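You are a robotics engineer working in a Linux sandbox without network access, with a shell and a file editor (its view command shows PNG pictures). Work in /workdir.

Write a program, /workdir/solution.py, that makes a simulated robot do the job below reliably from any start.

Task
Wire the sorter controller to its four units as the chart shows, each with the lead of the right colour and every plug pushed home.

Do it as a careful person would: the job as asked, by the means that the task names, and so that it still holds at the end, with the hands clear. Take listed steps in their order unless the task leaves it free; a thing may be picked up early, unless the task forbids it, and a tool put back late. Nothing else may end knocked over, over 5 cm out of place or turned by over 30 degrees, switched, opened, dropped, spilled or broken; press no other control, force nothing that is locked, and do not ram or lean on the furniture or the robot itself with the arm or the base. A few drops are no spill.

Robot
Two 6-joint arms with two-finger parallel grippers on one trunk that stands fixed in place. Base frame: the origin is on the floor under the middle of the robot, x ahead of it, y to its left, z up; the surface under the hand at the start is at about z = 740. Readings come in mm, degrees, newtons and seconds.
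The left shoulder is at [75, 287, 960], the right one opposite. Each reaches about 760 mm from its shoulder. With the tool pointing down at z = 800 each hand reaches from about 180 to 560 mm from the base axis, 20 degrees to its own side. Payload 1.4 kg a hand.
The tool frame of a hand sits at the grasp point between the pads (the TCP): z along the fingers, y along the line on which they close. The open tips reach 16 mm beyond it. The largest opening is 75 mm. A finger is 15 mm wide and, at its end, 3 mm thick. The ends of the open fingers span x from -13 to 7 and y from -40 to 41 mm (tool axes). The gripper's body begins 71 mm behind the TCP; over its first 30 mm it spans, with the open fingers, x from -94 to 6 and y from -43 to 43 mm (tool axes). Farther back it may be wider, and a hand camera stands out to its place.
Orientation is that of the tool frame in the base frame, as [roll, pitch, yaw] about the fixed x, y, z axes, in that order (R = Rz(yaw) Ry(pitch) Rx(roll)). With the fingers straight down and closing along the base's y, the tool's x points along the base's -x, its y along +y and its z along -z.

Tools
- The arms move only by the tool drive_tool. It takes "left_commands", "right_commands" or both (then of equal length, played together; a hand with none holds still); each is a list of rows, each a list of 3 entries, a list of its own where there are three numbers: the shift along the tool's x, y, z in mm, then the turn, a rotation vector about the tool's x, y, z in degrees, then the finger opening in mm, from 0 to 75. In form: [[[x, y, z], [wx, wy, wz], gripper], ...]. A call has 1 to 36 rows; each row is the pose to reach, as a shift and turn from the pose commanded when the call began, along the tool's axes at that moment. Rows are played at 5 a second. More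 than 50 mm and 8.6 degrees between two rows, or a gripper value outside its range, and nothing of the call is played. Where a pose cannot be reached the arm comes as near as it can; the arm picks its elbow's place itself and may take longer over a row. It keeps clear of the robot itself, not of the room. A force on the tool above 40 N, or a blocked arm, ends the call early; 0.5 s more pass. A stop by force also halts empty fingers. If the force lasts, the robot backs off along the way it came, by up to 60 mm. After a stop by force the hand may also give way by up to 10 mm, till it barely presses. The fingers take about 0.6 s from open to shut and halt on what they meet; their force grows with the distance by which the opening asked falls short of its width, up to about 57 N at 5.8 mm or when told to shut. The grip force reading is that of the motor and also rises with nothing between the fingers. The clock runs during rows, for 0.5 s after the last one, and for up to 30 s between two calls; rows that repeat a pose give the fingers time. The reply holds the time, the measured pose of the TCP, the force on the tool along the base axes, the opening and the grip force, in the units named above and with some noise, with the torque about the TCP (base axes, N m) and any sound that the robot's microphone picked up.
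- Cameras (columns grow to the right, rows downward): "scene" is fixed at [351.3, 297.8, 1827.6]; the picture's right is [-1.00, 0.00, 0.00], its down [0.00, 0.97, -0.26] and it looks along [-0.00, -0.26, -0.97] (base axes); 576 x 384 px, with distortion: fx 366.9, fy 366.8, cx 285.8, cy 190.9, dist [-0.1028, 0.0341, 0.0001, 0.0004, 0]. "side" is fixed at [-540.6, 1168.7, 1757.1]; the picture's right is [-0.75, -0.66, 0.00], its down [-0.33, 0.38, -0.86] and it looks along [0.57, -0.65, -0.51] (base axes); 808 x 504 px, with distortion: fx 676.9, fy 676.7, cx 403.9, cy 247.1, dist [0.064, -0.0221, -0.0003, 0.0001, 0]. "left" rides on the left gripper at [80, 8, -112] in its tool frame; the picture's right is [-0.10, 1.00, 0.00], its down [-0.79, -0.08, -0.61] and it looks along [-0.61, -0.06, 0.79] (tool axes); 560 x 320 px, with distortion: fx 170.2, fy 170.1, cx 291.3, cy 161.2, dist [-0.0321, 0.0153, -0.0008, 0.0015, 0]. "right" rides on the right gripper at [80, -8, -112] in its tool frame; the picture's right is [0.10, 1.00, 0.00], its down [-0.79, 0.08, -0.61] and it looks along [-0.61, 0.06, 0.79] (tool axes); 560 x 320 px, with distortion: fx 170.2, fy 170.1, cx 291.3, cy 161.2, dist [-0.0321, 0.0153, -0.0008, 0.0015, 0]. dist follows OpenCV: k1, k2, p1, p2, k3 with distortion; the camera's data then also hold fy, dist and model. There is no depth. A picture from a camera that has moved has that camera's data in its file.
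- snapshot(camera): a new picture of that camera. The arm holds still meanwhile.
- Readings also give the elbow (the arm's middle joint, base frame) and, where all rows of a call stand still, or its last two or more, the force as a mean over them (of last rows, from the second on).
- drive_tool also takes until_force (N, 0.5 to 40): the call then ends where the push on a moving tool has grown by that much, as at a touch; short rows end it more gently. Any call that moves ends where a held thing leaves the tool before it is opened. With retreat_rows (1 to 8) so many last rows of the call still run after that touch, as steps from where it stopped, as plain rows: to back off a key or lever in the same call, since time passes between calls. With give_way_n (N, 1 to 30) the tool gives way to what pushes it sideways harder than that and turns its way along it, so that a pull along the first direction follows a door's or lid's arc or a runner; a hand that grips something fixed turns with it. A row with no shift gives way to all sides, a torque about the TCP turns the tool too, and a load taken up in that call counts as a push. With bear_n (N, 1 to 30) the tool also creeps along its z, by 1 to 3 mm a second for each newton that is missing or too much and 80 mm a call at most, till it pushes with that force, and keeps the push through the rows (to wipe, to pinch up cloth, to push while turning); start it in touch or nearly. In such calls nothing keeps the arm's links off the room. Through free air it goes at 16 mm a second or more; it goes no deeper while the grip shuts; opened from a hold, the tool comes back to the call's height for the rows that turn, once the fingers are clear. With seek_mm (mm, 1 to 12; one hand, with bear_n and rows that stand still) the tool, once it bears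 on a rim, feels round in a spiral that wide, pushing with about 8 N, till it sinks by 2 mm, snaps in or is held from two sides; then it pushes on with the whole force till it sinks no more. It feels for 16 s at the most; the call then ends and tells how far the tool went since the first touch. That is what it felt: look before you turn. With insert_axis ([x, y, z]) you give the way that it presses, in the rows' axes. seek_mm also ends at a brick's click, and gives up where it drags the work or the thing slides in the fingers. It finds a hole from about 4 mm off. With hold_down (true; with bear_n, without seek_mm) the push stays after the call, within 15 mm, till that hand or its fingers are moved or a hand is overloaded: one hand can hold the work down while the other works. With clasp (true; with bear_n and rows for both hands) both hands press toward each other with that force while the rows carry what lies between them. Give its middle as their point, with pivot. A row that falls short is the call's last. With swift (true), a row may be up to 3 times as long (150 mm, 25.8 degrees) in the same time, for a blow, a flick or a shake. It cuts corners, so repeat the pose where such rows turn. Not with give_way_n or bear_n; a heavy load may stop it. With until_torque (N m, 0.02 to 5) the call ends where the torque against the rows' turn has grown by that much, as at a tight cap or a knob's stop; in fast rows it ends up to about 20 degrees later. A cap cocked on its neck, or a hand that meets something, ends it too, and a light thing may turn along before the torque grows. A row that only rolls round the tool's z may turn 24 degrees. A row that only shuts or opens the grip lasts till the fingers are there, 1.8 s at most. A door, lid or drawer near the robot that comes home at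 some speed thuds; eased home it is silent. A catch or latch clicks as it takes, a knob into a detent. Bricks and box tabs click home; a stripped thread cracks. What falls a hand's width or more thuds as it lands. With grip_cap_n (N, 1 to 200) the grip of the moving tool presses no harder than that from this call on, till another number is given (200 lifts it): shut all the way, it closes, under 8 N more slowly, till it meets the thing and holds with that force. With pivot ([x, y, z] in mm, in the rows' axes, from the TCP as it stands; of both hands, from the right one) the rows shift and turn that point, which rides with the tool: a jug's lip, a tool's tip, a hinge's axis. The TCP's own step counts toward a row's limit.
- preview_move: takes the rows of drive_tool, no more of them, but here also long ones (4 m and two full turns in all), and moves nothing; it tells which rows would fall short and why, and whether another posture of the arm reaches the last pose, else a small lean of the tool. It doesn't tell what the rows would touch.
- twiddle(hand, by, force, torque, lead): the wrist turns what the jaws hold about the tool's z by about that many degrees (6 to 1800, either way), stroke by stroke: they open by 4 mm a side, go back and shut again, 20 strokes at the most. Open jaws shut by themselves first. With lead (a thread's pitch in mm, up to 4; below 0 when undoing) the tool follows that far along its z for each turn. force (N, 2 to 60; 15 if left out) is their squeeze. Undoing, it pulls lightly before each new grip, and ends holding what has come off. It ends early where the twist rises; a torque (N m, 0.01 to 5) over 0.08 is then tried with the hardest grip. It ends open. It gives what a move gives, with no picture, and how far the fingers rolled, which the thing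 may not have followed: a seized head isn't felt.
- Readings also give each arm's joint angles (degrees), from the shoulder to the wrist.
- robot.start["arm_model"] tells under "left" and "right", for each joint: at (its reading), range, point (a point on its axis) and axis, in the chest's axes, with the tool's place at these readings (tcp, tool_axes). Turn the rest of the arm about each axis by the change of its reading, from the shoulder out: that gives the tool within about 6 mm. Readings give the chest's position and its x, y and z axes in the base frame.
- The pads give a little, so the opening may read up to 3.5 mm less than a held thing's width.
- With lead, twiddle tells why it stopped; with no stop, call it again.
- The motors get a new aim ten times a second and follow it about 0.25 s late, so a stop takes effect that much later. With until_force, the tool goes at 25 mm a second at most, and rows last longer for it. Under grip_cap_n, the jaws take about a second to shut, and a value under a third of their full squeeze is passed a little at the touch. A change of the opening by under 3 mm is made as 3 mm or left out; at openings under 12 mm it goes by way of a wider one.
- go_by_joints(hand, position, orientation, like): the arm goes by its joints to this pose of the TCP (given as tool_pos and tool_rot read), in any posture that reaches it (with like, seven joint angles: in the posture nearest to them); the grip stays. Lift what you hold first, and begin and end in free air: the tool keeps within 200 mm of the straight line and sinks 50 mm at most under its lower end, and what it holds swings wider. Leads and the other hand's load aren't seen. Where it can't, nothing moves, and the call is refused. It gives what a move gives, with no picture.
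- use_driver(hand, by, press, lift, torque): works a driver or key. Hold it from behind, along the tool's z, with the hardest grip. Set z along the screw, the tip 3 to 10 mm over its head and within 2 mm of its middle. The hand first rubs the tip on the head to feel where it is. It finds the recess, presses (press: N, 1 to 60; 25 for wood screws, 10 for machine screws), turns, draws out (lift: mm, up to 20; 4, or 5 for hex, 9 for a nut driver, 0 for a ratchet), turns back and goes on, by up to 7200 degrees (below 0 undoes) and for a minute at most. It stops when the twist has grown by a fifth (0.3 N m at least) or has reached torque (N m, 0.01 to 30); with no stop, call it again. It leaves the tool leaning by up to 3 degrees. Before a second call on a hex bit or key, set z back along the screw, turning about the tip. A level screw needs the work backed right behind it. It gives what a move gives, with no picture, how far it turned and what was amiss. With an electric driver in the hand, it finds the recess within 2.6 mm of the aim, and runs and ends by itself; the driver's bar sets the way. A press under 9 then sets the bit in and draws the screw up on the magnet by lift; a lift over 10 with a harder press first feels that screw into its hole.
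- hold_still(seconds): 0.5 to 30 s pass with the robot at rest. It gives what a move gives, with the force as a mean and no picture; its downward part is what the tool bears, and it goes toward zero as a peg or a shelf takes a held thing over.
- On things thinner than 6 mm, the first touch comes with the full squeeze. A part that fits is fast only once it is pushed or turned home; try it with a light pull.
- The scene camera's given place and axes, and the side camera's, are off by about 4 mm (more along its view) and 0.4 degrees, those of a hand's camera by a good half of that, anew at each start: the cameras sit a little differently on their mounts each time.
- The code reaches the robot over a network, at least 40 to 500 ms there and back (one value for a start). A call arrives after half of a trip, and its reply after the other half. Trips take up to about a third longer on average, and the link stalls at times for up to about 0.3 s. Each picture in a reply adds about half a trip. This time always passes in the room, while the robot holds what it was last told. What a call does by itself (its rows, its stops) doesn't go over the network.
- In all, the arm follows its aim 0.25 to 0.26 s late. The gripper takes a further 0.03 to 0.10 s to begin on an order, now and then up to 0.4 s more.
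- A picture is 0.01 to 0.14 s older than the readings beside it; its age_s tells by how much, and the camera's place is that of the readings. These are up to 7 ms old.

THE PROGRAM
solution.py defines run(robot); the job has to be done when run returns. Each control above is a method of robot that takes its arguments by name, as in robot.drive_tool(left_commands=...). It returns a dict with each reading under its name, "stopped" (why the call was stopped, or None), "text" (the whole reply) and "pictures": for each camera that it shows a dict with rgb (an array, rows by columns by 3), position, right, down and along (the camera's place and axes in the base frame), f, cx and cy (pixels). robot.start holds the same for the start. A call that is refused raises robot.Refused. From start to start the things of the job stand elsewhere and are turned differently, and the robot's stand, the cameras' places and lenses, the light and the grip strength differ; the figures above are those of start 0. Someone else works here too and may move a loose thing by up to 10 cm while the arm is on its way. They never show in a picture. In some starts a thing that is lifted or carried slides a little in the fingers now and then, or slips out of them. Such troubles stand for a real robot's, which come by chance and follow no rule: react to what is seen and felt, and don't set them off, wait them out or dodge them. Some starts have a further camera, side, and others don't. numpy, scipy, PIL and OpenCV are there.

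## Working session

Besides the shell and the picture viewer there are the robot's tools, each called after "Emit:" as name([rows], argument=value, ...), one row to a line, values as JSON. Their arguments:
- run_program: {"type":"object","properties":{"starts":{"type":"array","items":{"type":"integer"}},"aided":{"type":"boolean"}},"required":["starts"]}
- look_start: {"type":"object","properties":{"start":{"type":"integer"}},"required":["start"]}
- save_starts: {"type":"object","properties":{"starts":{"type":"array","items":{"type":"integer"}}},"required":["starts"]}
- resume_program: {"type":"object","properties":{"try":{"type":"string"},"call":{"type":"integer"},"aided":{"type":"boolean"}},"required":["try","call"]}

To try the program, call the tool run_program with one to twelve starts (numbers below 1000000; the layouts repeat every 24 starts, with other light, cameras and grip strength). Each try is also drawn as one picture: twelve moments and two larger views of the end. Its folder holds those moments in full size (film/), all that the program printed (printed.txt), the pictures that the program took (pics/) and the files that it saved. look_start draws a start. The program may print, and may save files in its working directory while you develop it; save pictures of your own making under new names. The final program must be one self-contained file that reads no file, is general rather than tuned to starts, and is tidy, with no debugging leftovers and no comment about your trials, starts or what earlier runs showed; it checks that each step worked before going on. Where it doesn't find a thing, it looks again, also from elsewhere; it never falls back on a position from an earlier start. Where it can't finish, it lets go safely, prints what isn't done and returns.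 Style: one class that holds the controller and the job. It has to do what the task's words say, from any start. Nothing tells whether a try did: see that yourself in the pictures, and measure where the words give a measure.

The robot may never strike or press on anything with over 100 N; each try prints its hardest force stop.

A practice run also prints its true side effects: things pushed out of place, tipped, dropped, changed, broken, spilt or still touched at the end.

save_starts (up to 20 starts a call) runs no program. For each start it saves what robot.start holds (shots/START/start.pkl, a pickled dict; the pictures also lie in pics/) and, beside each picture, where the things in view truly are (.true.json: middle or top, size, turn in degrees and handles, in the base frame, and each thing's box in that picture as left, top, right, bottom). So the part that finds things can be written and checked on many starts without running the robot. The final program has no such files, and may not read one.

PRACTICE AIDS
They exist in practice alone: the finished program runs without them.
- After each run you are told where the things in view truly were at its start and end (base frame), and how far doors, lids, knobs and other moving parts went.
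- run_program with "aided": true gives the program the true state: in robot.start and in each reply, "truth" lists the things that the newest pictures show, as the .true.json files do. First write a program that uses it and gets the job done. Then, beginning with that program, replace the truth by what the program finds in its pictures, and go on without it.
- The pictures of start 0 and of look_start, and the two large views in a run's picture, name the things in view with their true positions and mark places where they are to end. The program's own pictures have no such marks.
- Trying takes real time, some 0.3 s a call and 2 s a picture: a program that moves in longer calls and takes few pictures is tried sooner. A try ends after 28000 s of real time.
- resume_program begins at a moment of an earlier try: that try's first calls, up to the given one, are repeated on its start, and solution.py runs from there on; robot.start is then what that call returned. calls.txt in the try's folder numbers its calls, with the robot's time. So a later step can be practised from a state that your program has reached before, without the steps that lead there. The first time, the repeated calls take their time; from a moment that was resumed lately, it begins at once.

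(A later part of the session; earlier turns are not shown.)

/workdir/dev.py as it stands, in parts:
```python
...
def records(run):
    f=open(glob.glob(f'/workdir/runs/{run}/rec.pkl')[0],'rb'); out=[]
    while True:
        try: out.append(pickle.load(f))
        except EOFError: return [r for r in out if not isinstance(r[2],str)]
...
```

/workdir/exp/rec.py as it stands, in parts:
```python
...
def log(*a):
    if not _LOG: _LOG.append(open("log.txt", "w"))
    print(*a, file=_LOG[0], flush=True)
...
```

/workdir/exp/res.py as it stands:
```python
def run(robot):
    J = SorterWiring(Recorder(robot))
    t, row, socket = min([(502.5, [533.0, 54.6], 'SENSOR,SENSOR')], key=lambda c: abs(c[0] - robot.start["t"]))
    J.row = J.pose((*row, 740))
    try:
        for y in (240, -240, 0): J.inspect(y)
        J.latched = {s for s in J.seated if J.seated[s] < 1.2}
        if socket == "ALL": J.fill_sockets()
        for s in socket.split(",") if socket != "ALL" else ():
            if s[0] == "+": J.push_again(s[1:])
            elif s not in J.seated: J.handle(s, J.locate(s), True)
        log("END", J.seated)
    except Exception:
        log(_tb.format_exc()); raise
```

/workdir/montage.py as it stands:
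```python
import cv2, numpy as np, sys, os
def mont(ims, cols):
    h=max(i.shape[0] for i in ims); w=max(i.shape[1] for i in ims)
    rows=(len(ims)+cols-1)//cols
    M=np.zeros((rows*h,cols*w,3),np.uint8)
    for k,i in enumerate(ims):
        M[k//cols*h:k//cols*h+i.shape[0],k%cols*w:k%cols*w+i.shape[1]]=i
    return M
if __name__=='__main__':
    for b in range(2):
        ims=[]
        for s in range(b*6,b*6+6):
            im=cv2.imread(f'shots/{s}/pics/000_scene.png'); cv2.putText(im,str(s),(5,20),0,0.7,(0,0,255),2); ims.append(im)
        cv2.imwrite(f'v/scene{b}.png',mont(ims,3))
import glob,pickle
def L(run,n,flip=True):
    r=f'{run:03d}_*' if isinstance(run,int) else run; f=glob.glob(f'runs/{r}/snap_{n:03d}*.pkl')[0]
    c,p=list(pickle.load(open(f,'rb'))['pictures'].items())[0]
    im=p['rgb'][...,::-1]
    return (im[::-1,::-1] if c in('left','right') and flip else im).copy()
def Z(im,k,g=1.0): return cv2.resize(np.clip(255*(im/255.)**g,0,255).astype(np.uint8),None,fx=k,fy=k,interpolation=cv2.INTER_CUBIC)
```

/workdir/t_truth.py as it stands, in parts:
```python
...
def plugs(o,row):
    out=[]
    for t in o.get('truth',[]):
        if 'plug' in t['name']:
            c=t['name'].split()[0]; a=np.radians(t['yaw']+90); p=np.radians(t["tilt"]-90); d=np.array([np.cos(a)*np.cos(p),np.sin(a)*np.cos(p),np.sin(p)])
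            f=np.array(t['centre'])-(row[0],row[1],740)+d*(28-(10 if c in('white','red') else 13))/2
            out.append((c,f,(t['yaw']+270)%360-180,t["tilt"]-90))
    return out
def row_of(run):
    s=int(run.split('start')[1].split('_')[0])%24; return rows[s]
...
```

```bash
cd /workdir && python3 sm.py '052*' | cut -c1-330
```

```text
052_start104 14A ok, 
 37 C: l w15.1 f p22 p27 seatC,2.9,0.86,1.00 
 59 push again C: w15.1 p22! 75B[38,0,34,0,0] ok, 100D ok, 
 128 COUNTER: r[38,1,26,2,0] SWEEP w15.1 f p22 p27! 157BELT ok, 181GATES ok, 205SENSOR[38,0,34,0,0] ok, 
 242 push again GATES: w15.1 p22 p27 p31 
END 560.6 [] Counter() Counter({'A': 0, 'C': 0, 'B': 0, 'D': 0, 'COUNTER': 0, 'BELT': 0, 'GATES': 0, 'SENSOR': 0})
052_start105 
 14 B: l[12,0,34,0,0] w15.0 put[-28,30 
 31 shift C: l[12,0,34,0,0] w15.0 put[-45,-105 49B ok, 
 72 shift D: l w14.7 put[-28,130 88A ok, 111C ok, 135DX ok, 
 159 COUNTER: r w14.7 f p22 p27 seatCOUNTER,4.7,0.77,0.00 
 182 push again COUNTER: w14.7 p22! 198BELT ok, 224GATES ok, 247SENSOR ok, 
END 454.8 [] Counter() Counter({'C': 1, 'D': 1, 'B': 0, 'A': 0, 'COUNTER': 0, 'BELT': 0, 'GATES': 0, 'SENSOR': 0})
052_start107 16C[38,0,34,0,0] ok, 
 39 B: l w14.8 pitch10 put[-28,125 
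 59 A: l[38,1,26,-2,12] w15.1 pitch-13 f p22 p27! 87D[38,0,34,0,0] ok, 
 110 B: haul left 16 pinch3.8 127B[31,0,34,0,-12] ok, 157SENSOR ok, 214COUNTER ok, 239BELT ok, 
END 544.9 ['GATES'] Counter({'GATES': 12, 'B': 1}) Counter({'C': 0, 'B': 0, 'A': 0, 'D': 0, 'SENSOR': 0, 'GATES': 0, 'COUNTER': 0, 'BELT': 0})
052_start108 14A ok, 38C ok, 62D ok, 87B ok, 110GATES ok, 
 136 SENSOR: l w15.1 pitch19 put[-28,290 155COUNTER ok, 179BELT ok, 203SENSOR ok, 
END 392.6 [] Counter({'SENSOR': 1}) Counter({'A': 0, 'C': 0, 'D': 0, 'B': 0, 'GATES': 0, 'SENSOR': 0, 'COUNTER': 0, 'BELT': 0})
052_start109 
 14 shift GATES: l[38,1,34,0,-12] SWEEP- w14.9 put[-28,345 38C[38,0,34,0,0] ok, 
 62 B: l w14.7 f p22! seatB,1.5,0.82,1.00 
 83 push again B: w14.7 p22 p27 p31 99DX ok, 127A ok, 151GATES ok, 175SENSOR ok, 199COUNTER[38,1,30,2,0] ok, 225BELT ok, 
END 402.6 [] Counter() Counter({'GATES': 1, 'C': 0, 'B': 0, 'D': 0, 'A': 0, 'SENSOR': 0, 'COUNTER': 0, 'BELT': 0})
052_start110 
 16 shift GATES: l w14.8 put[-28,360 36B ok, 60A ok, 84C ok, 108D[38,1,34,0,-12] ok, 
 138 COUNTER: r w15.0 f p22 f f p22 p27 seatCOUNTER,4.9,0.78,0.00 
 163 push again COUNTER: w15.0 p22! 177BELT ok, 209GATES ok, 234SENSOR[31,0,34,0,0] ok, 
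END 465.8 [] Counter() Counter({'GATES': 1, 'B': 0, 'A': 0, 'C': 0, 'D': 0, 'COUNTER': 0, 'BELT': 0, 'SENSOR': 0})
052_start111 
 14 shift B: l[12,0,34,0,0] w15.0 put[-28,135 
 35 shift BELT: r[38,1,30,0,12] w14.7 put[-28,-360 
 55 C: r w15.4 pitch4 f p22 p27 seatC,5.1,0.83,1.00 
 77 push again C: w14.7 p22 p27 p31! 93DX ok, 117A ok, 
 140 B: l w15.2 pitch5 f p22 p27! 
 165 COUNTER: r w15.0 f f p22 p27 seatCOUNTER,2.0,0.84,0.00 
 188 push again COUNTER: w14.7 p22! 202BELT ok, 
 228 GATES: r[38,0,34,0,0] w15.2 put[-28,150 247SENSOR[38,0,34,0,0] ok, 271GATES ok, 
 305 push again D: w14.7 p22 p27 p31 
 319 push again A: w14.7 p22 p27 p31 
 335 push again GATES: w14.7 p22 p27 p31 
END 551.1 [] Counter({'GATES': 1}) Counter({'B': 1, 'BELT': 1, 'C': 0, 'D': 0, 'A': 0, 'COUNTER': 0, 'GATES': 0, 'SENSOR': 0})
052_start112 13D ok, 38C ok, 63A ok, 
 86 B: lX SWEEP w15.0 pitch15 f p22 p27 seatB,1.9,0.25,-0.72 116GATES ok, 
 141 B: l[38,1,30,0,-12] w14.8 f p22! seatC,0.1,0.78,-0.36 168SENSOR ok, 194BELT ok, 
 218 COUNTER: r w15.1 f f p22 p27! seatBELT,-0.7,0.75,-0.17 
END 428.3 [] Counter({'B': 1}) Counter({'D': 0, 'C': 0, 'A': 0, 'B': 0, 'GATES': 0, 'SENSOR': 0, 'BELT': 0, 'COUNTER': 0})
052_start113 
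 14 D: l[12,0,34,0,0] w14.9 put[-28,-70 30A ok, 
 54 B: l w14.8 f p22 p27! seatA,-0.4,0.81,-0.55 seatA,-0.5,0.87,-0.94 102D ok, 125C ok, 
 147 push again A: w14.8 p22 p27 p31 
 161 push again A: w14.8 p22 p27 p31 
 175 unplug A: w14.8 HEARD(pop) p-14 put[-28,95 seatA,1.7,0.08,-1.00 192GATES ok, 215SENSOR ok, 246A ok, 270BELT ok, 293COUNTER ok, 
END 512.6 [] Counter({'A': 3}) Counter({'D': 0, 'A': 0, 'B': 0, 'C': 0, 'GATES': 0, 'SENSOR': 0, 'BELT': 0, 'COUNTER': 0})
052_start114 
 19 shift BELT: r w14.8 put[-28,-420 
 35 shift A: r w14.8 put[-28,140 51C[38,0,34,0,0] ok, 74BX ok, 105DX ok, 
 130 A: l w14.8 f p22! seatB,1.7,0.78,1.00 
 151 push again B: w14.8 p22 p27 p31 167GATES ok, 191SENSOR ok, 
 216 BELT: no haul [0.5 
 218 BELT: no haul [0.5 
 220 BELT: no haul [0.5 
 222 BELT: no haul [0.4 
 224 BELT: no haul [0.5 
 226 BELT: no haul [0.5 
 228 BELT: no haul [0.5 
 230 BELT: no haul [0.5 
 232 BELT: no haul [0.4 
 234 BELT: no haul [0.4 
 236 COUNTER: no haul [0.2 
 238 COUNTER: no haul [0.2 
 240 COUNTER: no haul [0.4 
 242 COUNTER: no haul [0.3 
 244 COUNTER: no haul [0.2 
 246 COUNTER: no haul [0.3 
 248 COUNTER: no haul [0.2 
 250 COUNTER: no haul [0.2 
 252 COUNTER: no haul [0.3 
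 254 COUNTER: no haul [0.2 
 267 push again GATES: w14.8 p22 p27 p31 
END 477.9 ['BELT', 'COUNTER'] Counter({'BELT': 10, 'COUNTER': 10}) Counter({'BELT': 1, 'A': 1, 'C': 0, 'B': 0, 'D': 0, 'GATES': 0, 'SENSOR': 0, 'COUNTER': 0})
052_start115 
 13 shift BELT: r w14.9 put[-28,-420 
 36 shift A: l w14.9 put[-28,230 53B ok, 76D ok, 100A ok, 124C ok, 
 148 COUNTER: r w14.9 f p22 p27 seatCOUNTER,2.3,0.83,0.00 
 170 push again COUNTER: w14.6 p22! 185GATES ok, 208SENSOR ok, 232BELT ok, 
 266 push again D: w14.9 p22 p27 p31 
END 453.3 [] Counter() Counter({'BELT': 1, 'A': 1, 'B': 0, 'D': 0, 'C': 0, 'COUNTER': 0, 'GATES': 0, 'SENSOR': 0})
052_start116 
 13 shift D: r w15.0 put[-28,120 30B ok, 55A ok, 78CX ok, 102DX ok, 128COUNTER[38,1,30,0,0] ok, 152BELT ok, 
 173 push again BELT: w15.0 p22 p27 p31 192GATES ok, 217SENSOR ok, 
END 493.0 [] Counter() Counter({'D': 1, 'B': 0, 'A': 0, 'C': 0, 'COUNTER': 0, 'BELT': 0, 'GATES': 0, 'SENSOR': 0})
```

```bash
cd /workdir && grep -E "view|==|put|haul|pinch|aim" runs/052_start114/log.txt | cut -c1-230 | head -42; cat show.py show2.py | head -50
```

```text
4 view left [-178.7 386.2 112.5] 0.94 w*1.4(-35,13,42,0) y*2.0(-19,417,-9,0) y*1.9(-97,35,-14,0) r*2.0(-40,371,-2,0) r*1.7(-43,79,-10,0)
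6 view left [-177.2 102.5 112.9] 0.93 w1.4(-35,13,42,0) y*2.2(-96,35,-10,0) y2.0(-19,417,-9,0) b*1.9(-105,-96,28,0) b*1.3(8,-366,21,1) r*2.1(-43,81,-2,0) r2.0(-40,371,-2,0)
9 view right [-175.5 -91.5 108.9] 0.91 w1.4(-35,13,42,0) y*1.9(-96,37,-4,0) y2.0(-19,417,-9,0) b*2.0(-105,-96,21,0) b1.3(8,-366,21,1) r2.1(-43,81,-2,0) r2.0(-40,371,-2,0)
11 view right [-177.6 -361.2 113.1] 0.95 w1.4(-35,13,42,0) y2.0(-19,417,-9,0) y1.9(-96,37,-4,0) b2.0(-105,-96,21,0) b*1.6(5,-365,18,0) r2.1(-43,81,-2,0) r2.0(-40,371,-2,0)
13 view right [-60.9 -259.1 112.2] 0.93 w1.4(-35,13,42,0) y2.0(-19,417,-9,0) y1.9(-96,37,-4,0) b*1.9(6,-365,20,0) b2.0(-105,-96,21,0) r2.1(-43,81,-2,0) r2.0(-40,371,-2,0)
15 view right [-171.5 -257.3 113.3] 0.89 w1.4(-35,13,42,0) y2.0(-19,417,-9,0) y1.9(-96,37,-4,0) b*1.9(-105,-94,24,0) b1.9(6,-365,20,0) r2.1(-43,81,-2,0) r2.0(-40,371,-2,0)
17 view right [-63.7 -401.5 111.3] 0.94 w*1.7(86,-373,13,0) w1.4(-35,13,42,0) y2.0(-19,417,-9,0) y1.9(-96,37,-4,0) b*1.9(5,-365,21,0) b1.9(-105,-94,24,0) r2.1(-43,81,-2,0) r2.0(-40,371,-2,0)
19 view right [-43.1 -375.0 112.1] 0.90 w*1.4(84,-371,18,0) w1.4(-35,13,42,0) y2.0(-19,417,-9,0) y1.9(-96,37,-4,0) b*1.9(5,-364,22,0) b1.9(-105,-94,24,0) r2.1(-43,81,-2,0) r2.0(-40,371,-2,0)
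19 == shift BELT 31.1
28 put down [-28.0 -420.0 8.0] 40
35 view right [-123.5 14.5 111.3] 0.91 w*2.0(-28,1,17,0) w1.4(-27,-419,0,0) y*2.0(-96,36,-10,0) y2.0(-19,417,-9,0) b*2.0(-104,-97,16,0) b1.9(5,-364,22,0) r*1.9(-42,82,2,0) r2.0(-40,371,-2,0)
35 == shift A 54.7
44 put down [-28.0 140.0 8.0] 38
51 view right [-173.3 -97.6 116.0] 0.90 w*1.8(-37,-323,-44,0) w2.0(-28,141,0,0) y*2.0(-96,36,-9,0) y2.0(-19,417,-9,0) b*2.1(-119,-94,-1,0) b1.9(5,-364,22,0) r2.0(-40,371,-2,0) r1.9(-42,82,2,0)
51 == connect C 77.4
74 view right [-175.1 35.7 109.6] 0.87 w1.8(-37,-323,-44,0) w1.8(-25,140,-4,0) y*1.8(-97,36,-10,0) y2.0(-19,417,-9,0) b1.9(5,-364,22,0) r*1.8(-43,82,1,0) r2.0(-40,371,-2,0)
74 == connect B 112.2
105 view right [-125.4 80.5 113.0] 0.82 w*1.6(-25,154,0,0) w1.8(-37,-323,-44,0) y2.0(-19,417,-9,0) b1.9(5,-364,22,0) r*2.0(-42,81,0,0) r2.0(-40,371,-2,0)
105 == connect D 163.0
130 view left [-109.8 154.8 113.0] 0.87 w*2.1(-82,160,11,0) w1.8(-37,-323,-44,0) y*2.0(-53,330,-10,0) b1.7(-24,-279,20,0) r*2.2(-73,218,18,0)
130 == connect A 206.2
151 == push again B 238.2
167 view left [-156.9 217.8 113.8] 0.80 w1.8(-37,-323,-44,0) y*2.0(-53,331,-5,0) b1.7(-24,-279,20,0) r*2.0(-70,229,21,0)
167 == connect GATES 265.2
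191 view left [-138.2 333.0 111.8] 0.81 w1.8(-37,-323,-44,0) y*2.3(-54,328,-11,0) b1.7(-24,-279,20,0)
191 == connect SENSOR 305.1
216 view right [-119.2 -325.9 113.2] 0.86 w*1.6(-35,-314,-37,0) b*1.4(-54,-293,-150,0)
216 == connect BELT 346.3
216 no haul [0.5 0.6 0.8 0.7 0.6 0.4 0.3 0.1 0.1 0.0 0.1 0.3 0.4 0.6 0.8 0.9 0.9 0.8 0.7 0.5 0.3 0.2 0.2 0.4 0.4 0.4]
218 view right [-119.6 -268.7 114.9] 0.81 w*2.0(-35,-315,-38,0) b*1.5(-50,-293,-146,0)
218 == connect BELT 349.9
218 no haul [0.5 0.6 0.7 0.7 0.6 0.5 0.4 0.3 0.1 0.0 0.1 0.2 0.4 0.5 0.7 0.8 0.8 0.8 0.8 0.6 0.4 0.3 0.3 0.4 0.4 0.4]
220 view right [-119.7 -358.0 112.9] 0.85 w*1.8(-36,-314,-38,0) b*1.4(-54,-294,-146,9)
220 == connect BELT 353.6
220 no haul [0.5 0.6 0.7 0.7 0.6 0.5 0.3 0.2 0.1 0.0 0.1 0.3 0.4 0.6 0.8 0.8 0.9 0.8 0.6 0.5 0.3 0.3 0.3 0.5 0.5 0.5]
222 view right [-121.2 -315.4 115.0] 0.84 w*1.7(-39,-315,-49,0) b*1.6(-54,-293,-150,0)
222 == connect BELT 357.1
222 no haul [0.4 0.6 0.7 0.7 0.7 0.6 0.4 0.3 0.2 0.1 0.3 0.4 0.6 0.8 0.8 0.8 0.9 0.8 0.6 0.4 0.3 0.3 0.4 0.6 0.6 0.5]
224 view right [-124.7 -268.7 113.2] 0.82 w*1.9(-36,-316,-40,0) b*1.5(-52,-293,-146,0)
224 == connect BELT 360.5
224 no haul [0.5 0.6 0.8 0.6 0.6 0.4 0.3 0.1 0.1 0.0 0.0 0.0 0.1 0.3 0.4 0.6 0.8 0.8 0.7 0.5 0.3 0.3 0.3 0.5 0.5 0.5]
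226 view right [-120.2 -360.4 111.8] 0.84 w*1.7(-35,-314,-38,0) b*1.3(-53,-292,-150,0)
"""show.py RUN n1 n2 ... : crops of the hand pictures of a recorded run"""
from dev import *
from montage import mont
import sys
def crop(o,n,K=3,box=(75,215,200,380)):
    c,p=list(o['pictures'].items())[0]; im=p['rgb'][...,::-1]
    if c in('left','right'): im=im[::-1,::-1]
    if box: im=im[box[0]:box[1],box[2]:box[3]]
    im=cv2.resize(np.uint8(255*(im/255.)**.8),None,fx=K,fy=K,interpolation=cv2.INTER_CUBIC); cv2.putText(im,f'{n}{c[0]}',(3,16),0,.6,(255,0,255),2); return im
if __name__=='__main__':
    R=records(sys.argv[1]); full='f' in sys.argv; ns=[int(a) for a in sys.argv[2:] if a!='f']
    near=lambda n:next(k for k in range(n,0,-1) if R[k][0]=='snapshot')
    ims=[crop(R[near(n)][2],near(n),1,None) if full else crop(R[near(n)][2],near(n),2.5,(100,240,190,370)) for n in ns]
    cv2.imwrite('/workdir/v/a.png',mont(ims,min(len(ims),3 if full else 4)))
"""show2.py RUN:n,n,n ... : crops of the hand pictures of several runs"""
from show import *
ims=[]
for a in sys.argv[1:]:
    run,ns=a.split(':'); R=records(run)
    for n in ns.split(','):
        k=next(k for k in range(int(n),0,-1) if R[k][0]=='snapshot'); ims.append(crop(R[k][2],k,2.2,(100,240,190,370)))
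cv2.imwrite('/workdir/v/a.png',mont(ims,4))
```

```bash
cd /workdir && grep -E "view|==|put|haul|pinch|aim" runs/052_start107/log.txt | cut -c1-230 | head -34; cat t_truth.py
```

```text
4 view left [-173.9 390.1 117.5] 0.92 w*1.5(-82,-61,-8,0) y*1.9(-40,27,-20,0) y*1.6(70,403,-10,0) r*2.0(-118,359,6,0) r*1.8(-77,73,4,0)
6 view left [-176.7 100.0 112.0] 0.90 w*2.0(-82,-61,-8,0) y*2.2(-37,28,-9,0) y1.6(70,403,-10,0) b*2.1(-132,-6,0,0) b*1.7(-77,-257,25,0) r*2.0(-78,75,7,0) r2.0(-118,359,6,0)
9 view right [-159.2 -98.7 106.9] 0.96 w*1.8(-81,-61,-7,0) w*1.7(-72,-418,16,0) y*2.1(-38,28,-7,0) y1.6(70,403,-10,0) b*2.1(-76,-258,21,0) b*2.0(-131,-5,1,0) r*2.0(-77,76,11,0) r2.0(-118,359,6,0)
11 view right [-177.3 -361.1 110.7] 0.97 w*1.9(-72,-419,9,0) w1.8(-81,-61,-7,0) y2.1(-38,28,-7,0) y1.6(70,403,-10,0) b*2.0(-76,-257,23,0) b2.0(-131,-5,1,0) r2.0(-77,76,11,0) r2.0(-118,359,6,0)
14 view left [-45.2 402.3 113.4] 0.90 w1.9(-72,-419,9,0) w1.8(-81,-61,-7,0) y*1.9(68,402,-10,0) y2.1(-38,28,-7,0) b2.0(-76,-257,23,0) b2.0(-131,-5,1,0) r2.0(-77,76,11,0) r2.0(-118,359,6,0)
16 view left [-177.1 -9.1 112.0] 0.94 w*1.9(-82,-61,-7,0) w1.9(-72,-419,9,0) y*2.0(-38,27,-10,0) y1.9(68,402,-10,0) b*2.1(-132,-7,0,0) b2.0(-76,-257,23,0) r*2.1(-78,74,10,0) r2.0(-118,359,6,0)
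16 == connect C 31.6
39 view left [-120.3 27.6 114.6] 0.90 w*1.7(-10,-61,7,0) w1.9(-72,-419,9,0) y*2.2(-38,26,-12,0) y1.9(68,402,-10,0) b2.0(-76,-257,23,0) r*2.2(-77,75,10,0) r2.0(-118,359,6,0)
39 == connect B 66.2
50 put down [-28.0 125.0 8.0] 28
57 view left [-160.4 76.4 111.5] 0.91 w1.9(-72,-419,9,0) w*1.6(-13,-64,-14,0) y*2.1(-51,124,19,0) y1.9(68,402,-10,0) b2.0(-76,-257,23,0) r*2.1(-116,61,-14,0) r2.0(-118,359,6,0)
59 view left [-98.2 -63.3 111.4] 0.90 w*1.7(-11,-60,-4,0) w1.9(-72,-419,9,0) y*2.1(-51,125,23,0) y1.9(68,402,-10,0) b2.0(-76,-257,23,0) r2.1(-116,61,-14,0) r2.0(-118,359,6,0)
59 == connect A 95.8
87 view left [-174.9 62.2 112.8] 0.88 w*1.9(-89,-361,-34,0) y2.2(-51,124,21,0) y1.9(68,402,-10,0) b2.0(-76,-257,23,0) r*2.1(-116,61,-14,0) r2.0(-118,359,6,0)
87 == connect D 137.8
110 view left [-94.9 118.3 111.2] 0.86 w1.9(-89,-361,-34,0) y*2.0(-10,73,61,0) y1.9(68,402,-10,0) b2.0(-76,-257,23,0) r2.0(-118,359,6,0)
110 == connect B 173.9
110 haul left 16 [-112.7 36.6 -48.8 1.0] 0 25 0 28
113    aim [-3.3 2.7 5.5] 1.00 28.8
119    pinch 3.8 [-116.7 38.1 -0.8] [-1.8, 1.4, 6.6]
120    pinched {'white': 0.0, 'yellow': 0.9, 'blue': 0.0, 'red': 0.0}
125 view left [-133.9 162.5 113.1] 0.87 w1.9(-89,-361,-34,0) y*2.1(-71,258,-5,0) y*2.0(-96,115,101,0) b2.0(-76,-257,23,0) r2.0(-118,359,6,0)
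127 view left [-175.0 161.0 111.3] 0.87 w1.9(-89,-361,-34,0) y*2.1(-71,258,-6,0) y*1.8(-96,114,101,0) b2.0(-76,-257,23,0) r1.7(-118,359,6,0)
127 == connect B 203.3
157 view left [-156.0 258.0 114.1] 0.83 w1.9(-89,-361,-34,0) y*2.2(-72,255,-15,0) b2.0(-76,-257,23,0) r1.4(-118,359,6,0)
157 == connect SENSOR 257.7
185 view left [-174.4 361.2 112.4] 0.81 w1.9(-89,-361,-34,0) b2.0(-76,-257,23,0)
187 view left [-119.4 360.6 112.0] 0.81 w1.9(-89,-361,-34,0) b2.0(-76,-257,23,0)
189 view left [-176.0 396.9 111.7] 0.80 w1.9(-89,-361,-34,0) b2.0(-76,-257,23,0)
191 view left [-173.7 260.7 114.0] 0.80 w1.9(-89,-361,-34,0) b2.0(-76,-257,23,0)
193 view left [-66.7 398.5 112.7] 0.77 w1.9(-89,-361,-34,0) b2.0(-76,-257,23,0)
195 view left [-65.8 261.6 113.0] 0.81 w1.9(-89,-361,-34,0) b2.0(-76,-257,23,0)
197 view left [-176.5 128.7 112.4] 0.84 w1.9(-89,-361,-34,0) b2.0(-76,-257,23,0)
199 view left [-68.0 128.7 110.7] 0.82 w1.9(-89,-361,-34,0) b2.0(-76,-257,23,0)
"""true plug places (front, heading, pitch; row frame) whenever they change"""
from dev import *
import sys
rows=pickle.load(open('v/rows.pkl','rb'))
def plugs(o,row):
    out=[]
    for t in o.get('truth',[]):
        if 'plug' in t['name']:
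            c=t['name'].split()[0]; a=np.radians(t['yaw']+90); p=np.radians(t["tilt"]-90); d=np.array([np.cos(a)*np.cos(p),np.sin(a)*np.cos(p),np.sin(p)])
            f=np.array(t['centre'])-(row[0],row[1],740)+d*(28-(10 if c in('white','red') else 13))/2
            out.append((c,f,(t['yaw']+270)%360-180,t["tilt"]-90))
    return out
def row_of(run):
    s=int(run.split('start')[1].split('_')[0])%24; return rows[s]
if __name__=='__main__':
    run=sys.argv[1]; R=records(run); row=row_of(run); cols=sys.argv[2]; lo,hi=(int(sys.argv[3]),int(sys.argv[4])) if len(sys.argv)>3 else (0,9999)
    last=[]
    for n,(name,kw,o) in enumerate(R):
        if isinstance(o,str): continue
        new=[]
        for c,f,a,p in plugs(o,row):
            if c[0] not in cols: continue
            if not any(c==c2 and np.abs(f-f2).max()<1.3 and abs(a-a2)<2.5 for c2,f2,a2,p2 in last):
                new.append('%s(%.0f,%.0f,%.0f|%d,%d)'%(c[0],*f,a,p))
                same=[i for i,x in enumerate(last) if x[0]==c]
                if len(same)>=2: last.pop(min(same,key=lambda i:np.linalg.norm(last[i][1]-f)))
                last.append((c,f,a,p))
        if new and lo<=n<=hi: print(n,*new,end=' ; ')
    print()
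```

```bash
cd /workdir && python3 t_truth.py 052_start107 ry 100 200; python3 show.py 052_start107 110 113 120 125 127 157 f; cp v/a.png v/b.png; python3 t_truth.py 052_start114 wb 0 230; python3 show.py 052_start114 19 35 51 130 216 218 f
```

```text
101 r(-114,241,7|41,0) r(-10,-76,38|0,1) ; 103 r(-114,240,7|43,0) r(-0,-75,38|0,2) ; 116 y(-11,73,7|58,0) ; 119 y(28,358,7|4,0) y(-12,71,7|56,0) r(-115,233,7|40,0) ; 121 y(-69,263,7|2,0) y(-95,135,7|89,0) r(-234,11,-121|136,-58) ; 122 y(-72,257,7|-9,0) y(-96,116,7|99,-2) r(-256,17,-127|127,-62) ; 123 r(-257,27,-125|123,-59) ; 124 r(-257,25,-125|124,-60) ; 141 y(-99,116,9|99,1) r(-257,27,-125|122,-60) ; 143 y(-73,256,7|-16,0) y(-39,18,34|2,1) r(-256,30,-135|136,-55) ; 145 y(-20,25,38|2,1) r(-258,24,-130|139,-57) ; 147 y(-12,25,36|2,1) r(-257,23,-126|137,-58) ; 149 y(-1,26,38|1,-1) r(-259,24,-124|138,-58) ; 168 y(-74,254,7|-17,0) ; 170 y(-47,288,27|-1,0) ; 172 y(-22,289,38|-1,0) ; 174 y(-17,290,36|0,-1) ; 175 y(-12,291,40|-2,0) ; 176 y(-12,290,39|1,-2) ; 177 y(-5,290,38|0,-1) ; 178 y(0,290,38|0,-1) ; 
0 w(-28,1,7|17,0) w(88,-371,7|17,0) b(-106,-97,7|23,0) b(7,-364,7|23,0) ; 29 w(-25,-421,22|0,3) b(-106,-96,7|18,0) b(-39,-380,7|17,0) ; 31 w(-24,-420,8|0,3) ; 32 w(-24,-421,7|-2,0) ; 43 w(-29,5,7|22,0) ; 45 w(-28,139,24|0,1) w(-37,-323,7|-43,0) b(-121,-94,7|-1,0) b(-39,-265,7|60,0) ; 47 w(-26,139,9|0,1) ; 61 w(-38,-317,7|-43,1) b(-45,-23,30|0,1) b(-25,-278,7|25,0) ; 63 b(-21,-25,38|0,1) ; 65 b(-15,-26,38|0,1) ; 66 b(-12,-24,38|-1,1) ; 67 b(-1,-25,37|-1,2) ; 82 w(-27,139,7|0,-2) ; 88 w(-23,155,7|3,0) w(-40,-316,8|-48,2) b(-24,-279,7|22,0) ; 115 w(-84,160,7|11,-2) ; 138 w(-83,157,7|10,-2) ; 140 w(-44,78,31|1,0) w(-37,-316,8|-42,3) b(-25,-277,7|27,0) ; 142 w(-17,76,38|1,0) ; 144 w(-11,77,38|1,0) ; 145 w(-9,75,38|0,1) ; 146 w(-0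,76,38|1,1) ; 
```

View /workdir/v/b.png

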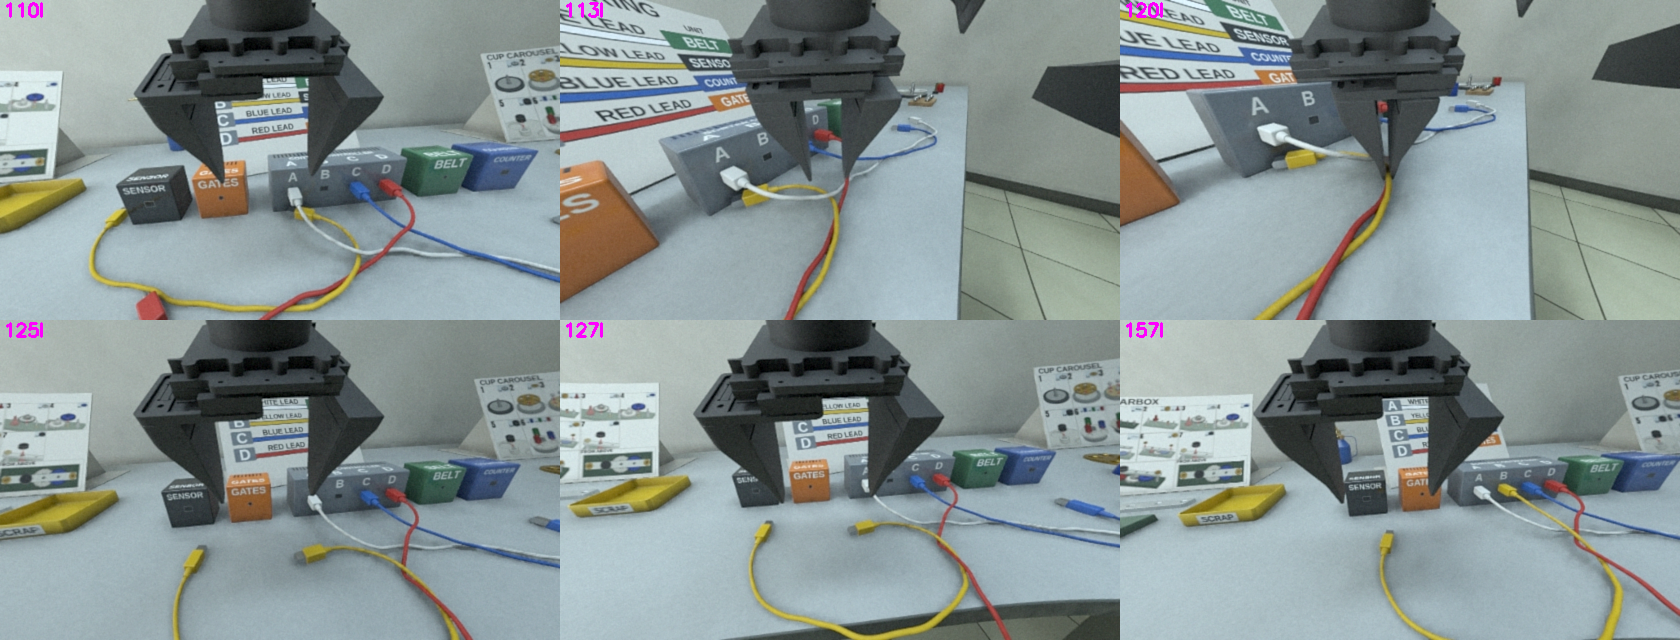

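View /workdir/v/a.png

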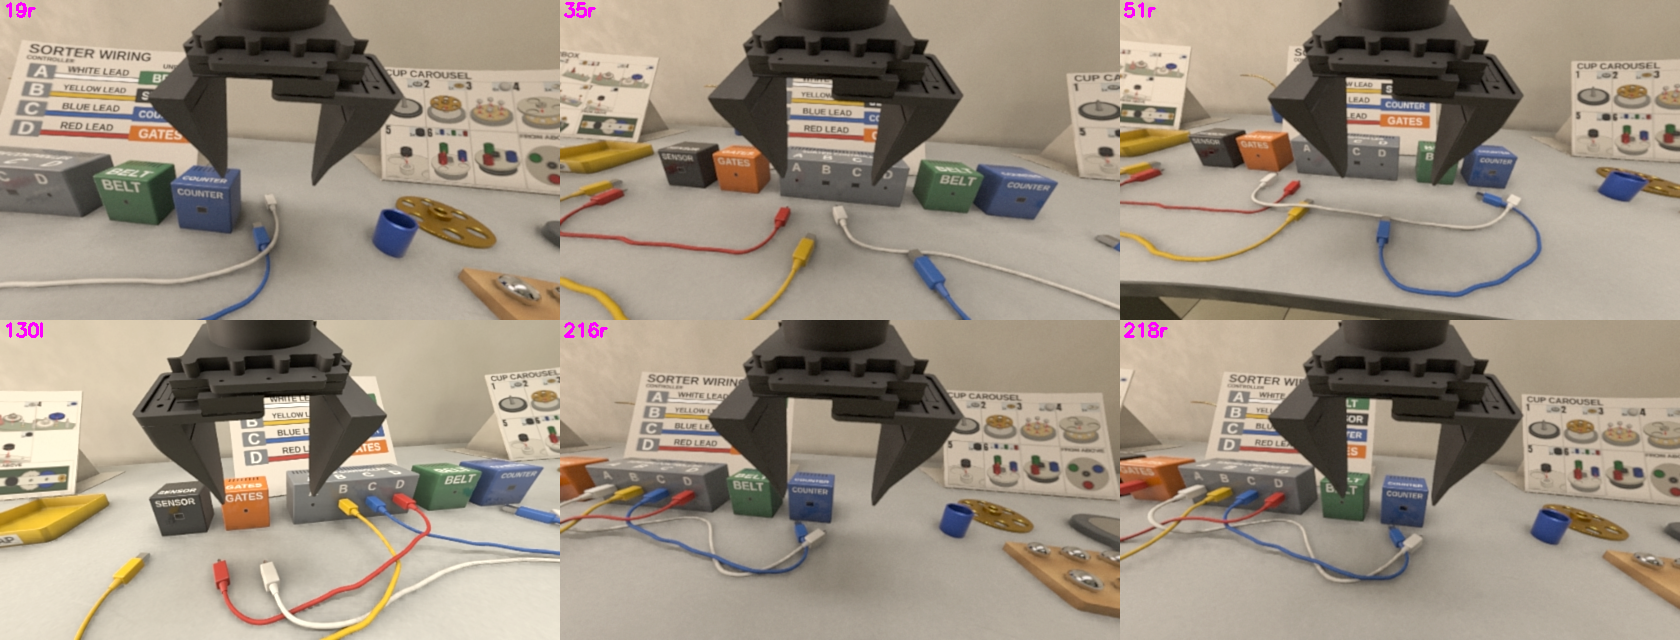

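```bash
cd /workdir && cat > t_off.py <<'EOF'
"""runs in which a plug left the bench, and runs that ended undone"""
from dev import *
from t_truth import plugs,row_of
import sys
n_all=0
for d in sorted(glob.glob('runs/0[1-9]*')):
    run=os.path.basename(d)
    if not os.path.exists(d+'/log.txt') or not os.path.exists(d+'/rec.pkl'): continue
    L=open(d+'/log.txt').read(); end=[l for l in L.splitlines() if l.startswith('END')]
    n_all+=1
    if end and '[]' in end[0] and 'no haul' not in L: continue
    try: R=records(run); row=row_of(run)
    except Exception as e: print(run,'?',e); continue
    off=None
    for n,(name,kw,o) in enumerate(R):
        if isinstance(o,str): continue
        for c,f,a,p in plugs(o,row):
            if f[2]<-15 and off is None: off=(n,c,np.round(f))
    print(run,end[0][:end[0].index(']')+1] if end else 'no end','nohaul',L.count('no haul'),'off',off)
print(n_all)
EOF
timeout 560 python3 t_off.py; cat dev.py; du -sh runs; df -h . | tail -1
```

```text
010_start2 no end nohaul 0 off None
010_start7 no end nohaul 0 off None
011_start2 no end nohaul 0 off None
012_start12 no end nohaul 0 off None
012_start19 no end nohaul 0 off None
012_start2 no end nohaul 0 off None
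012_start20 no end nohaul 0 off None
013_start0 END 497.9 missing [] nohaul 4 off None
013_start12 END 634.9 missing ['SENSOR', 'GATES'] nohaul 0 off (106, 'yellow', array([-197., -193., -212.]))
013_start20 END 578.8 missing ['SENSOR', 'A'] nohaul 0 off None
013_start7 END 571.7 missing ['GATES'] nohaul 0 off None
016_start3 END 801.0 ['A'] nohaul 1 off None
016_start5 END 487.7 [] nohaul 4 off None
016_start7 END 1086.3 ['B', 'C', 'D'] nohaul 1 off None
016_start9 END 888.8 ['A'] nohaul 0 off None
017_start15 END 569.1 ['COUNTER'] nohaul 0 off None
017_start18 END 893.0 ['A'] nohaul 4 off None
017_start8 END 467.0 ['GATES'] nohaul 0 off None
018_start16 END 342.9 [] nohaul 1 off None
018_start22 END 458.6 [] nohaul 1 off None
018_start23 END 657.1 ['GATES'] nohaul 0 off (153, 'red', array([-220.,  -10., -241.]))
"""offline helpers: assemble the class, replay saved pictures"""
import glob, pickle, types, numpy as np, cv2, os
np.set_printoptions(precision=2,suppress=True,linewidth=200)
def source(parts=None):
    return ''.join(open(f).read() for f in sorted(glob.glob('/workdir/src/*.py')))
def load():
    m=types.ModuleType('sol'); m.log=lambda *a:(print(*a) if m.verbose else None); m.verbose=False; m.f1=lambda a:'[' + ' '.join('%.1f' % x for x in a) + ']'; exec(compile(source(),'/workdir/v/asm.py','exec'),m.__dict__); open('/workdir/v/asm.py','w').write(source()); return m
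class Fake:
    def __init__(s,start): s.start=start; s.next=None
    n=0
    def note(s,*a): pass
    def snapshot(s,camera): return s.next
def draw(J,view,edges,pose,im,k,col=(0,255,0)):
    e=edges(np.linalg.inv(pose)[:3,3],1.5); uv=J.project(view,J.apply(pose,e[:,:3]))
    for a in uv:
        if a[0]>-999: cv2.circle(im,tuple(np.int32(((a+.5)*k-.5)*8)),7,col,-1,cv2.LINE_AA,3)
def big(view,k): return cv2.resize(np.uint8(255*view.rgb[...,::-1]**.8),None,fx=k,fy=k,interpolation=cv2.INTER_CUBIC)
def records(run):
    f=open(glob.glob(f'/workdir/runs/{run}/rec.pkl')[0],'rb'); out=[]
    while True:
        try: out.append(pickle.load(f))
        except EOFError: return [r for r in out if not isinstance(r[2],str)]
class Replay:
    class Refused(Exception): pass
    class Ended(BaseException): pass
    def __init__(s,run): s.rec=records(run); s.start=s.rec[0][2]; s.n=0
    def note(s,*a): pass
    def __getattr__(s,name):
        def call(**kw):
            s.n+=1
            if s.n>=len(s.rec) or s.rec[s.n][0]!=name: raise s.Ended(f'{s.n} {name}')
            o=s.rec[s.n][2]
            if isinstance(o,str): raise s.Refused(o)
            return o
        return call
def replay_views(m,run,upto=10**9):
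    """runs look() over every hand picture of a recorded run"""
    R=records(run); f=Fake(R[0][2]); J=m.SorterWiring(f); out={}
    for n,(name,kw,o) in enumerate(R[:upto+1]):
        if n==0 or isinstance(o,str): continue
        if name=='snapshot':
            f.next=o
            if kw['camera']=='scene': J.row,_=J.find_row('scene')
            elif kw['camera'] in J.HANDS: out[n]=J.look(kw['camera']); out[n].tool=J.tool(kw['camera']); out[n].reading=J.reading
        elif 't' in o: J.reading=o
    return J,out
def zoom(J,v,P,K=8,size=(300,220),extra=()):
    im=big(v,K); 
    raw=im.copy(); draw(J,v,J.plug_edges,np.linalg.inv(v.pose)@P,im,K)
    for pts in extra:
        for a in J.pixels(v,J.apply(P,pts)): cv2.circle(im,tuple(np.int32((a+.5)*K)),2,(255,0,255),-1)
    c=np.int32(J.pixels(v,J.apply(P,[(-14,0,0)]))[0]*K); c=np.clip(c,size,[560*K-size[0],320*K-size[1]])
    return [i[c[1]-size[1]:c[1]+size[1],c[0]-size[0]:c[0]+size[0]][::-1,::-1] for i in (raw,im)]
12G	runs
/dev/vda        252G   15G   67G  18% /Traceback (most recent call last):
  File "/workdir/t_off.py", line 19, in <module>
    print(run,end[0][:end[0].index(']')+1] if end else 'no end','nohaul',L.count('no haul'),'off',off)
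                      ~~~~~~~~~~~~^^^^^
ValueError: substring not found
```

```bash
cd /workdir && sed -i "s/end\[0\]\[:end\[0\].index(']')+1\]/end[0].split(']')[0][:50]/; s#runs/0\[1-9\]\*#runs/0[2-9]*#" t_off.py && timeout 560 python3 t_off.py; ls runs | cut -c1-3 | uniq -c | tr '\n' ' '; cat exp/job.py exp/rec.py mkres.py; ls exp
```

```text
020_start21 END {'B': np.float64(0.2859430182292903), 'C': np. nohaul 0 off None
021_start10 END {'A': np.float64(0.18646145436239506), 'B': np nohaul 0 off None
022_start21 END {'B': np.float64(-0.38005657055696485), 'C': n nohaul 0 off None
023_start18 END {'SENSOR': np.float64(-0.6826041156760781), 'G nohaul 0 off None
024_start8 END {'A': np.float64(0.025569923535483458), 'C': n nohaul 0 off None
025_start27 END 553.6 ['A', 'BELT' nohaul 1 off (29, 'white', array([-250.,  299., -324.]))
025_start29 END 453.0 ['C' nohaul 0 off None
026_start29 END {} nohaul 0 off None
027_start44 END {'B': np.float64(-0.1562735558131268)} nohaul 0 off None
028_start23 END {'B': np.float64(-0.1635938080276686), 'D': np nohaul 0 off None
029_start23 END {'B': np.float64(-0.8261969302183445), 'D': np nohaul 0 off None
030_start21 END {'B': np.float64(-0.02946375875959838), 'C': n nohaul 0 off None
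031_start28 END 446.6 [ nohaul 1 off None
032_start53 END {} nohaul 0 off None
033_start34 END {'GATES': np.float64(-0.3209520575318062), 'BE nohaul 0 off None
034_start53 END {} nohaul 0 off None
035_start34 END {'GATES': np.float64(-0.49373846785891035), 'B nohaul 0 off None
036_start29 END {} nohaul 0 off None
037_start5 END {} nohaul 0 off None
038_start30 END 611.9 ['A' nohaul 0 off None
039_start30 END {'B': np.float64(-0.06827616424268967), 'C': n nohaul 0 off None
040_start30 END {'B': np.float64(0.5075200123435565), 'C': np. nohaul 0 off None
041_start55 END {'B': np.float64(0.6891564864190591), 'D': np. nohaul 0 off None
042_start34 END {'A': np.float64(-0.09932780861327267), 'B': n nohaul 0 off None
043_start30 END {'COUNTER': np.float64(0.6830166820226885), 'B nohaul 0 off None
044_start34 END {'COUNTER': np.float64(0.5671137642474634), 'B nohaul 0 off None
045_start30 END {'COUNTER': np.float64(0.6958939845445319), 'B nohaul 0 off None
046_start30 END {'COUNTER': np.float64(0.9807190514633132), 'B nohaul 0 off None
047_start55 END {'B': np.float64(0.542666394647199), 'C': np.f nohaul 0 off None
049_start81 END 675.4 [ nohaul 1 off None
050_start100 END 506.4 [ nohaul 1 off None
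050_start106 END 738.6 [ nohaul 1 off None
050_start98 END 774.8 ['COUNTER' nohaul 1 off None
052_start107 END 544.9 ['GATES' nohaul 0 off (121, 'red', array([-234.,   11., -121.]))
052_start114 END 477.9 ['BELT', 'COUNTER' nohaul 20 off None
115
      1 002       1 004       1 005       2 006      12 007       1 008       1 009       2 010       1 011       4 012       4 013       1 014       1 015       6 016      12 017      12 018       1 019       1 020       1 021       1 022       1 023       1 024      12 025       1 026       1 027       1 028       1 029       1 030      12 031       1 032       1 033       1 034       1 035       1 036       1 037      12 038       1 039       1 040       1 041       1 042       1 043       1 044       1 045       1 046       1 047      12 048      12 049      12 050       6 051      12 052 def run(robot):
    J = SorterWiring(Recorder(robot))
    try:
        J.wire()
    except Exception:
        log(_tb.format_exc()); raise


# ---------------------------------------------------------------- development recorder
import pickle as _pickle, time as _time, traceback as _tb
np.set_printoptions(precision=1, suppress=True, linewidth=220)
_LOG = []
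def log(*a):
    if not _LOG: _LOG.append(open("log.txt", "w"))
    print(*a, file=_LOG[0], flush=True)
class Recorder:
    def __init__(s, robot):
        s.r = robot; s.start = robot.start; s.Refused = robot.Refused; s.n = 0; s.g = open("notes.pkl", "wb")
        s.f = open("rec.pkl", "wb"); _pickle.dump(("start", {}, s.start), s.f)
    def note(s, tag, value):
        _pickle.dump((s.n, tag, value), s.g); s.g.flush()
    def __getattr__(s, name):
        def call(**kw):
            try:
                o = getattr(s.r, name)(**kw)
            except s.Refused as e:
                _pickle.dump((name, kw, "REFUSED " + str(e)), s.f); log("REFUSED", name, e); raise
            s.n += 1
            _pickle.dump((name, kw, dict(o)), s.f); s.f.flush()
            return o
        return call
def f1(a): return '[' + ' '.join('%.1f' % x for x in a) + ']'
"""mkres.py RUN:CALL:SOCKET ... : a solution.py that, resumed at one of these moments, handles that socket once"""
import sys,re,os
from t_truth import row_of
cases=[]
for a in sys.argv[1:]:
    run,n,s=a.split(':'); t=[float(l.split()[1]) for l in open(f'runs/{run}/calls.txt') if l.split()[0]==n][0]
    cases.append((t,[float(x) for x in row_of(run)[:2]],s))
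open('exp/res.py','w').write(f'''def run(robot):
    J = SorterWiring(Recorder(robot))
    t, row, socket = min({cases}, key=lambda c: abs(c[0] - robot.start["t"]))
    J.row = J.pose((*row, 740))
    try:
        for y in (240, -240, 0): J.inspect(y)
        J.latched = {{s for s in J.seated if J.seated[s] < 1.2}}
        if socket == "ALL": J.fill_sockets()
        for s in socket.split(",") if socket != "ALL" else ():
            if s[0] == "+": J.push_again(s[1:])
            elif s not in J.seated: J.handle(s, J.locate(s), True)
        log("END", J.seated)
    except Exception:
        log(_tb.format_exc()); raise
''')
os.system('python3 mk.py res'); print(cases)
common.py
e1.py
e2.py
e3.py
e4.py
final.py
job.py
near.py
rec.py
res.py
roll.py
survey.py
```

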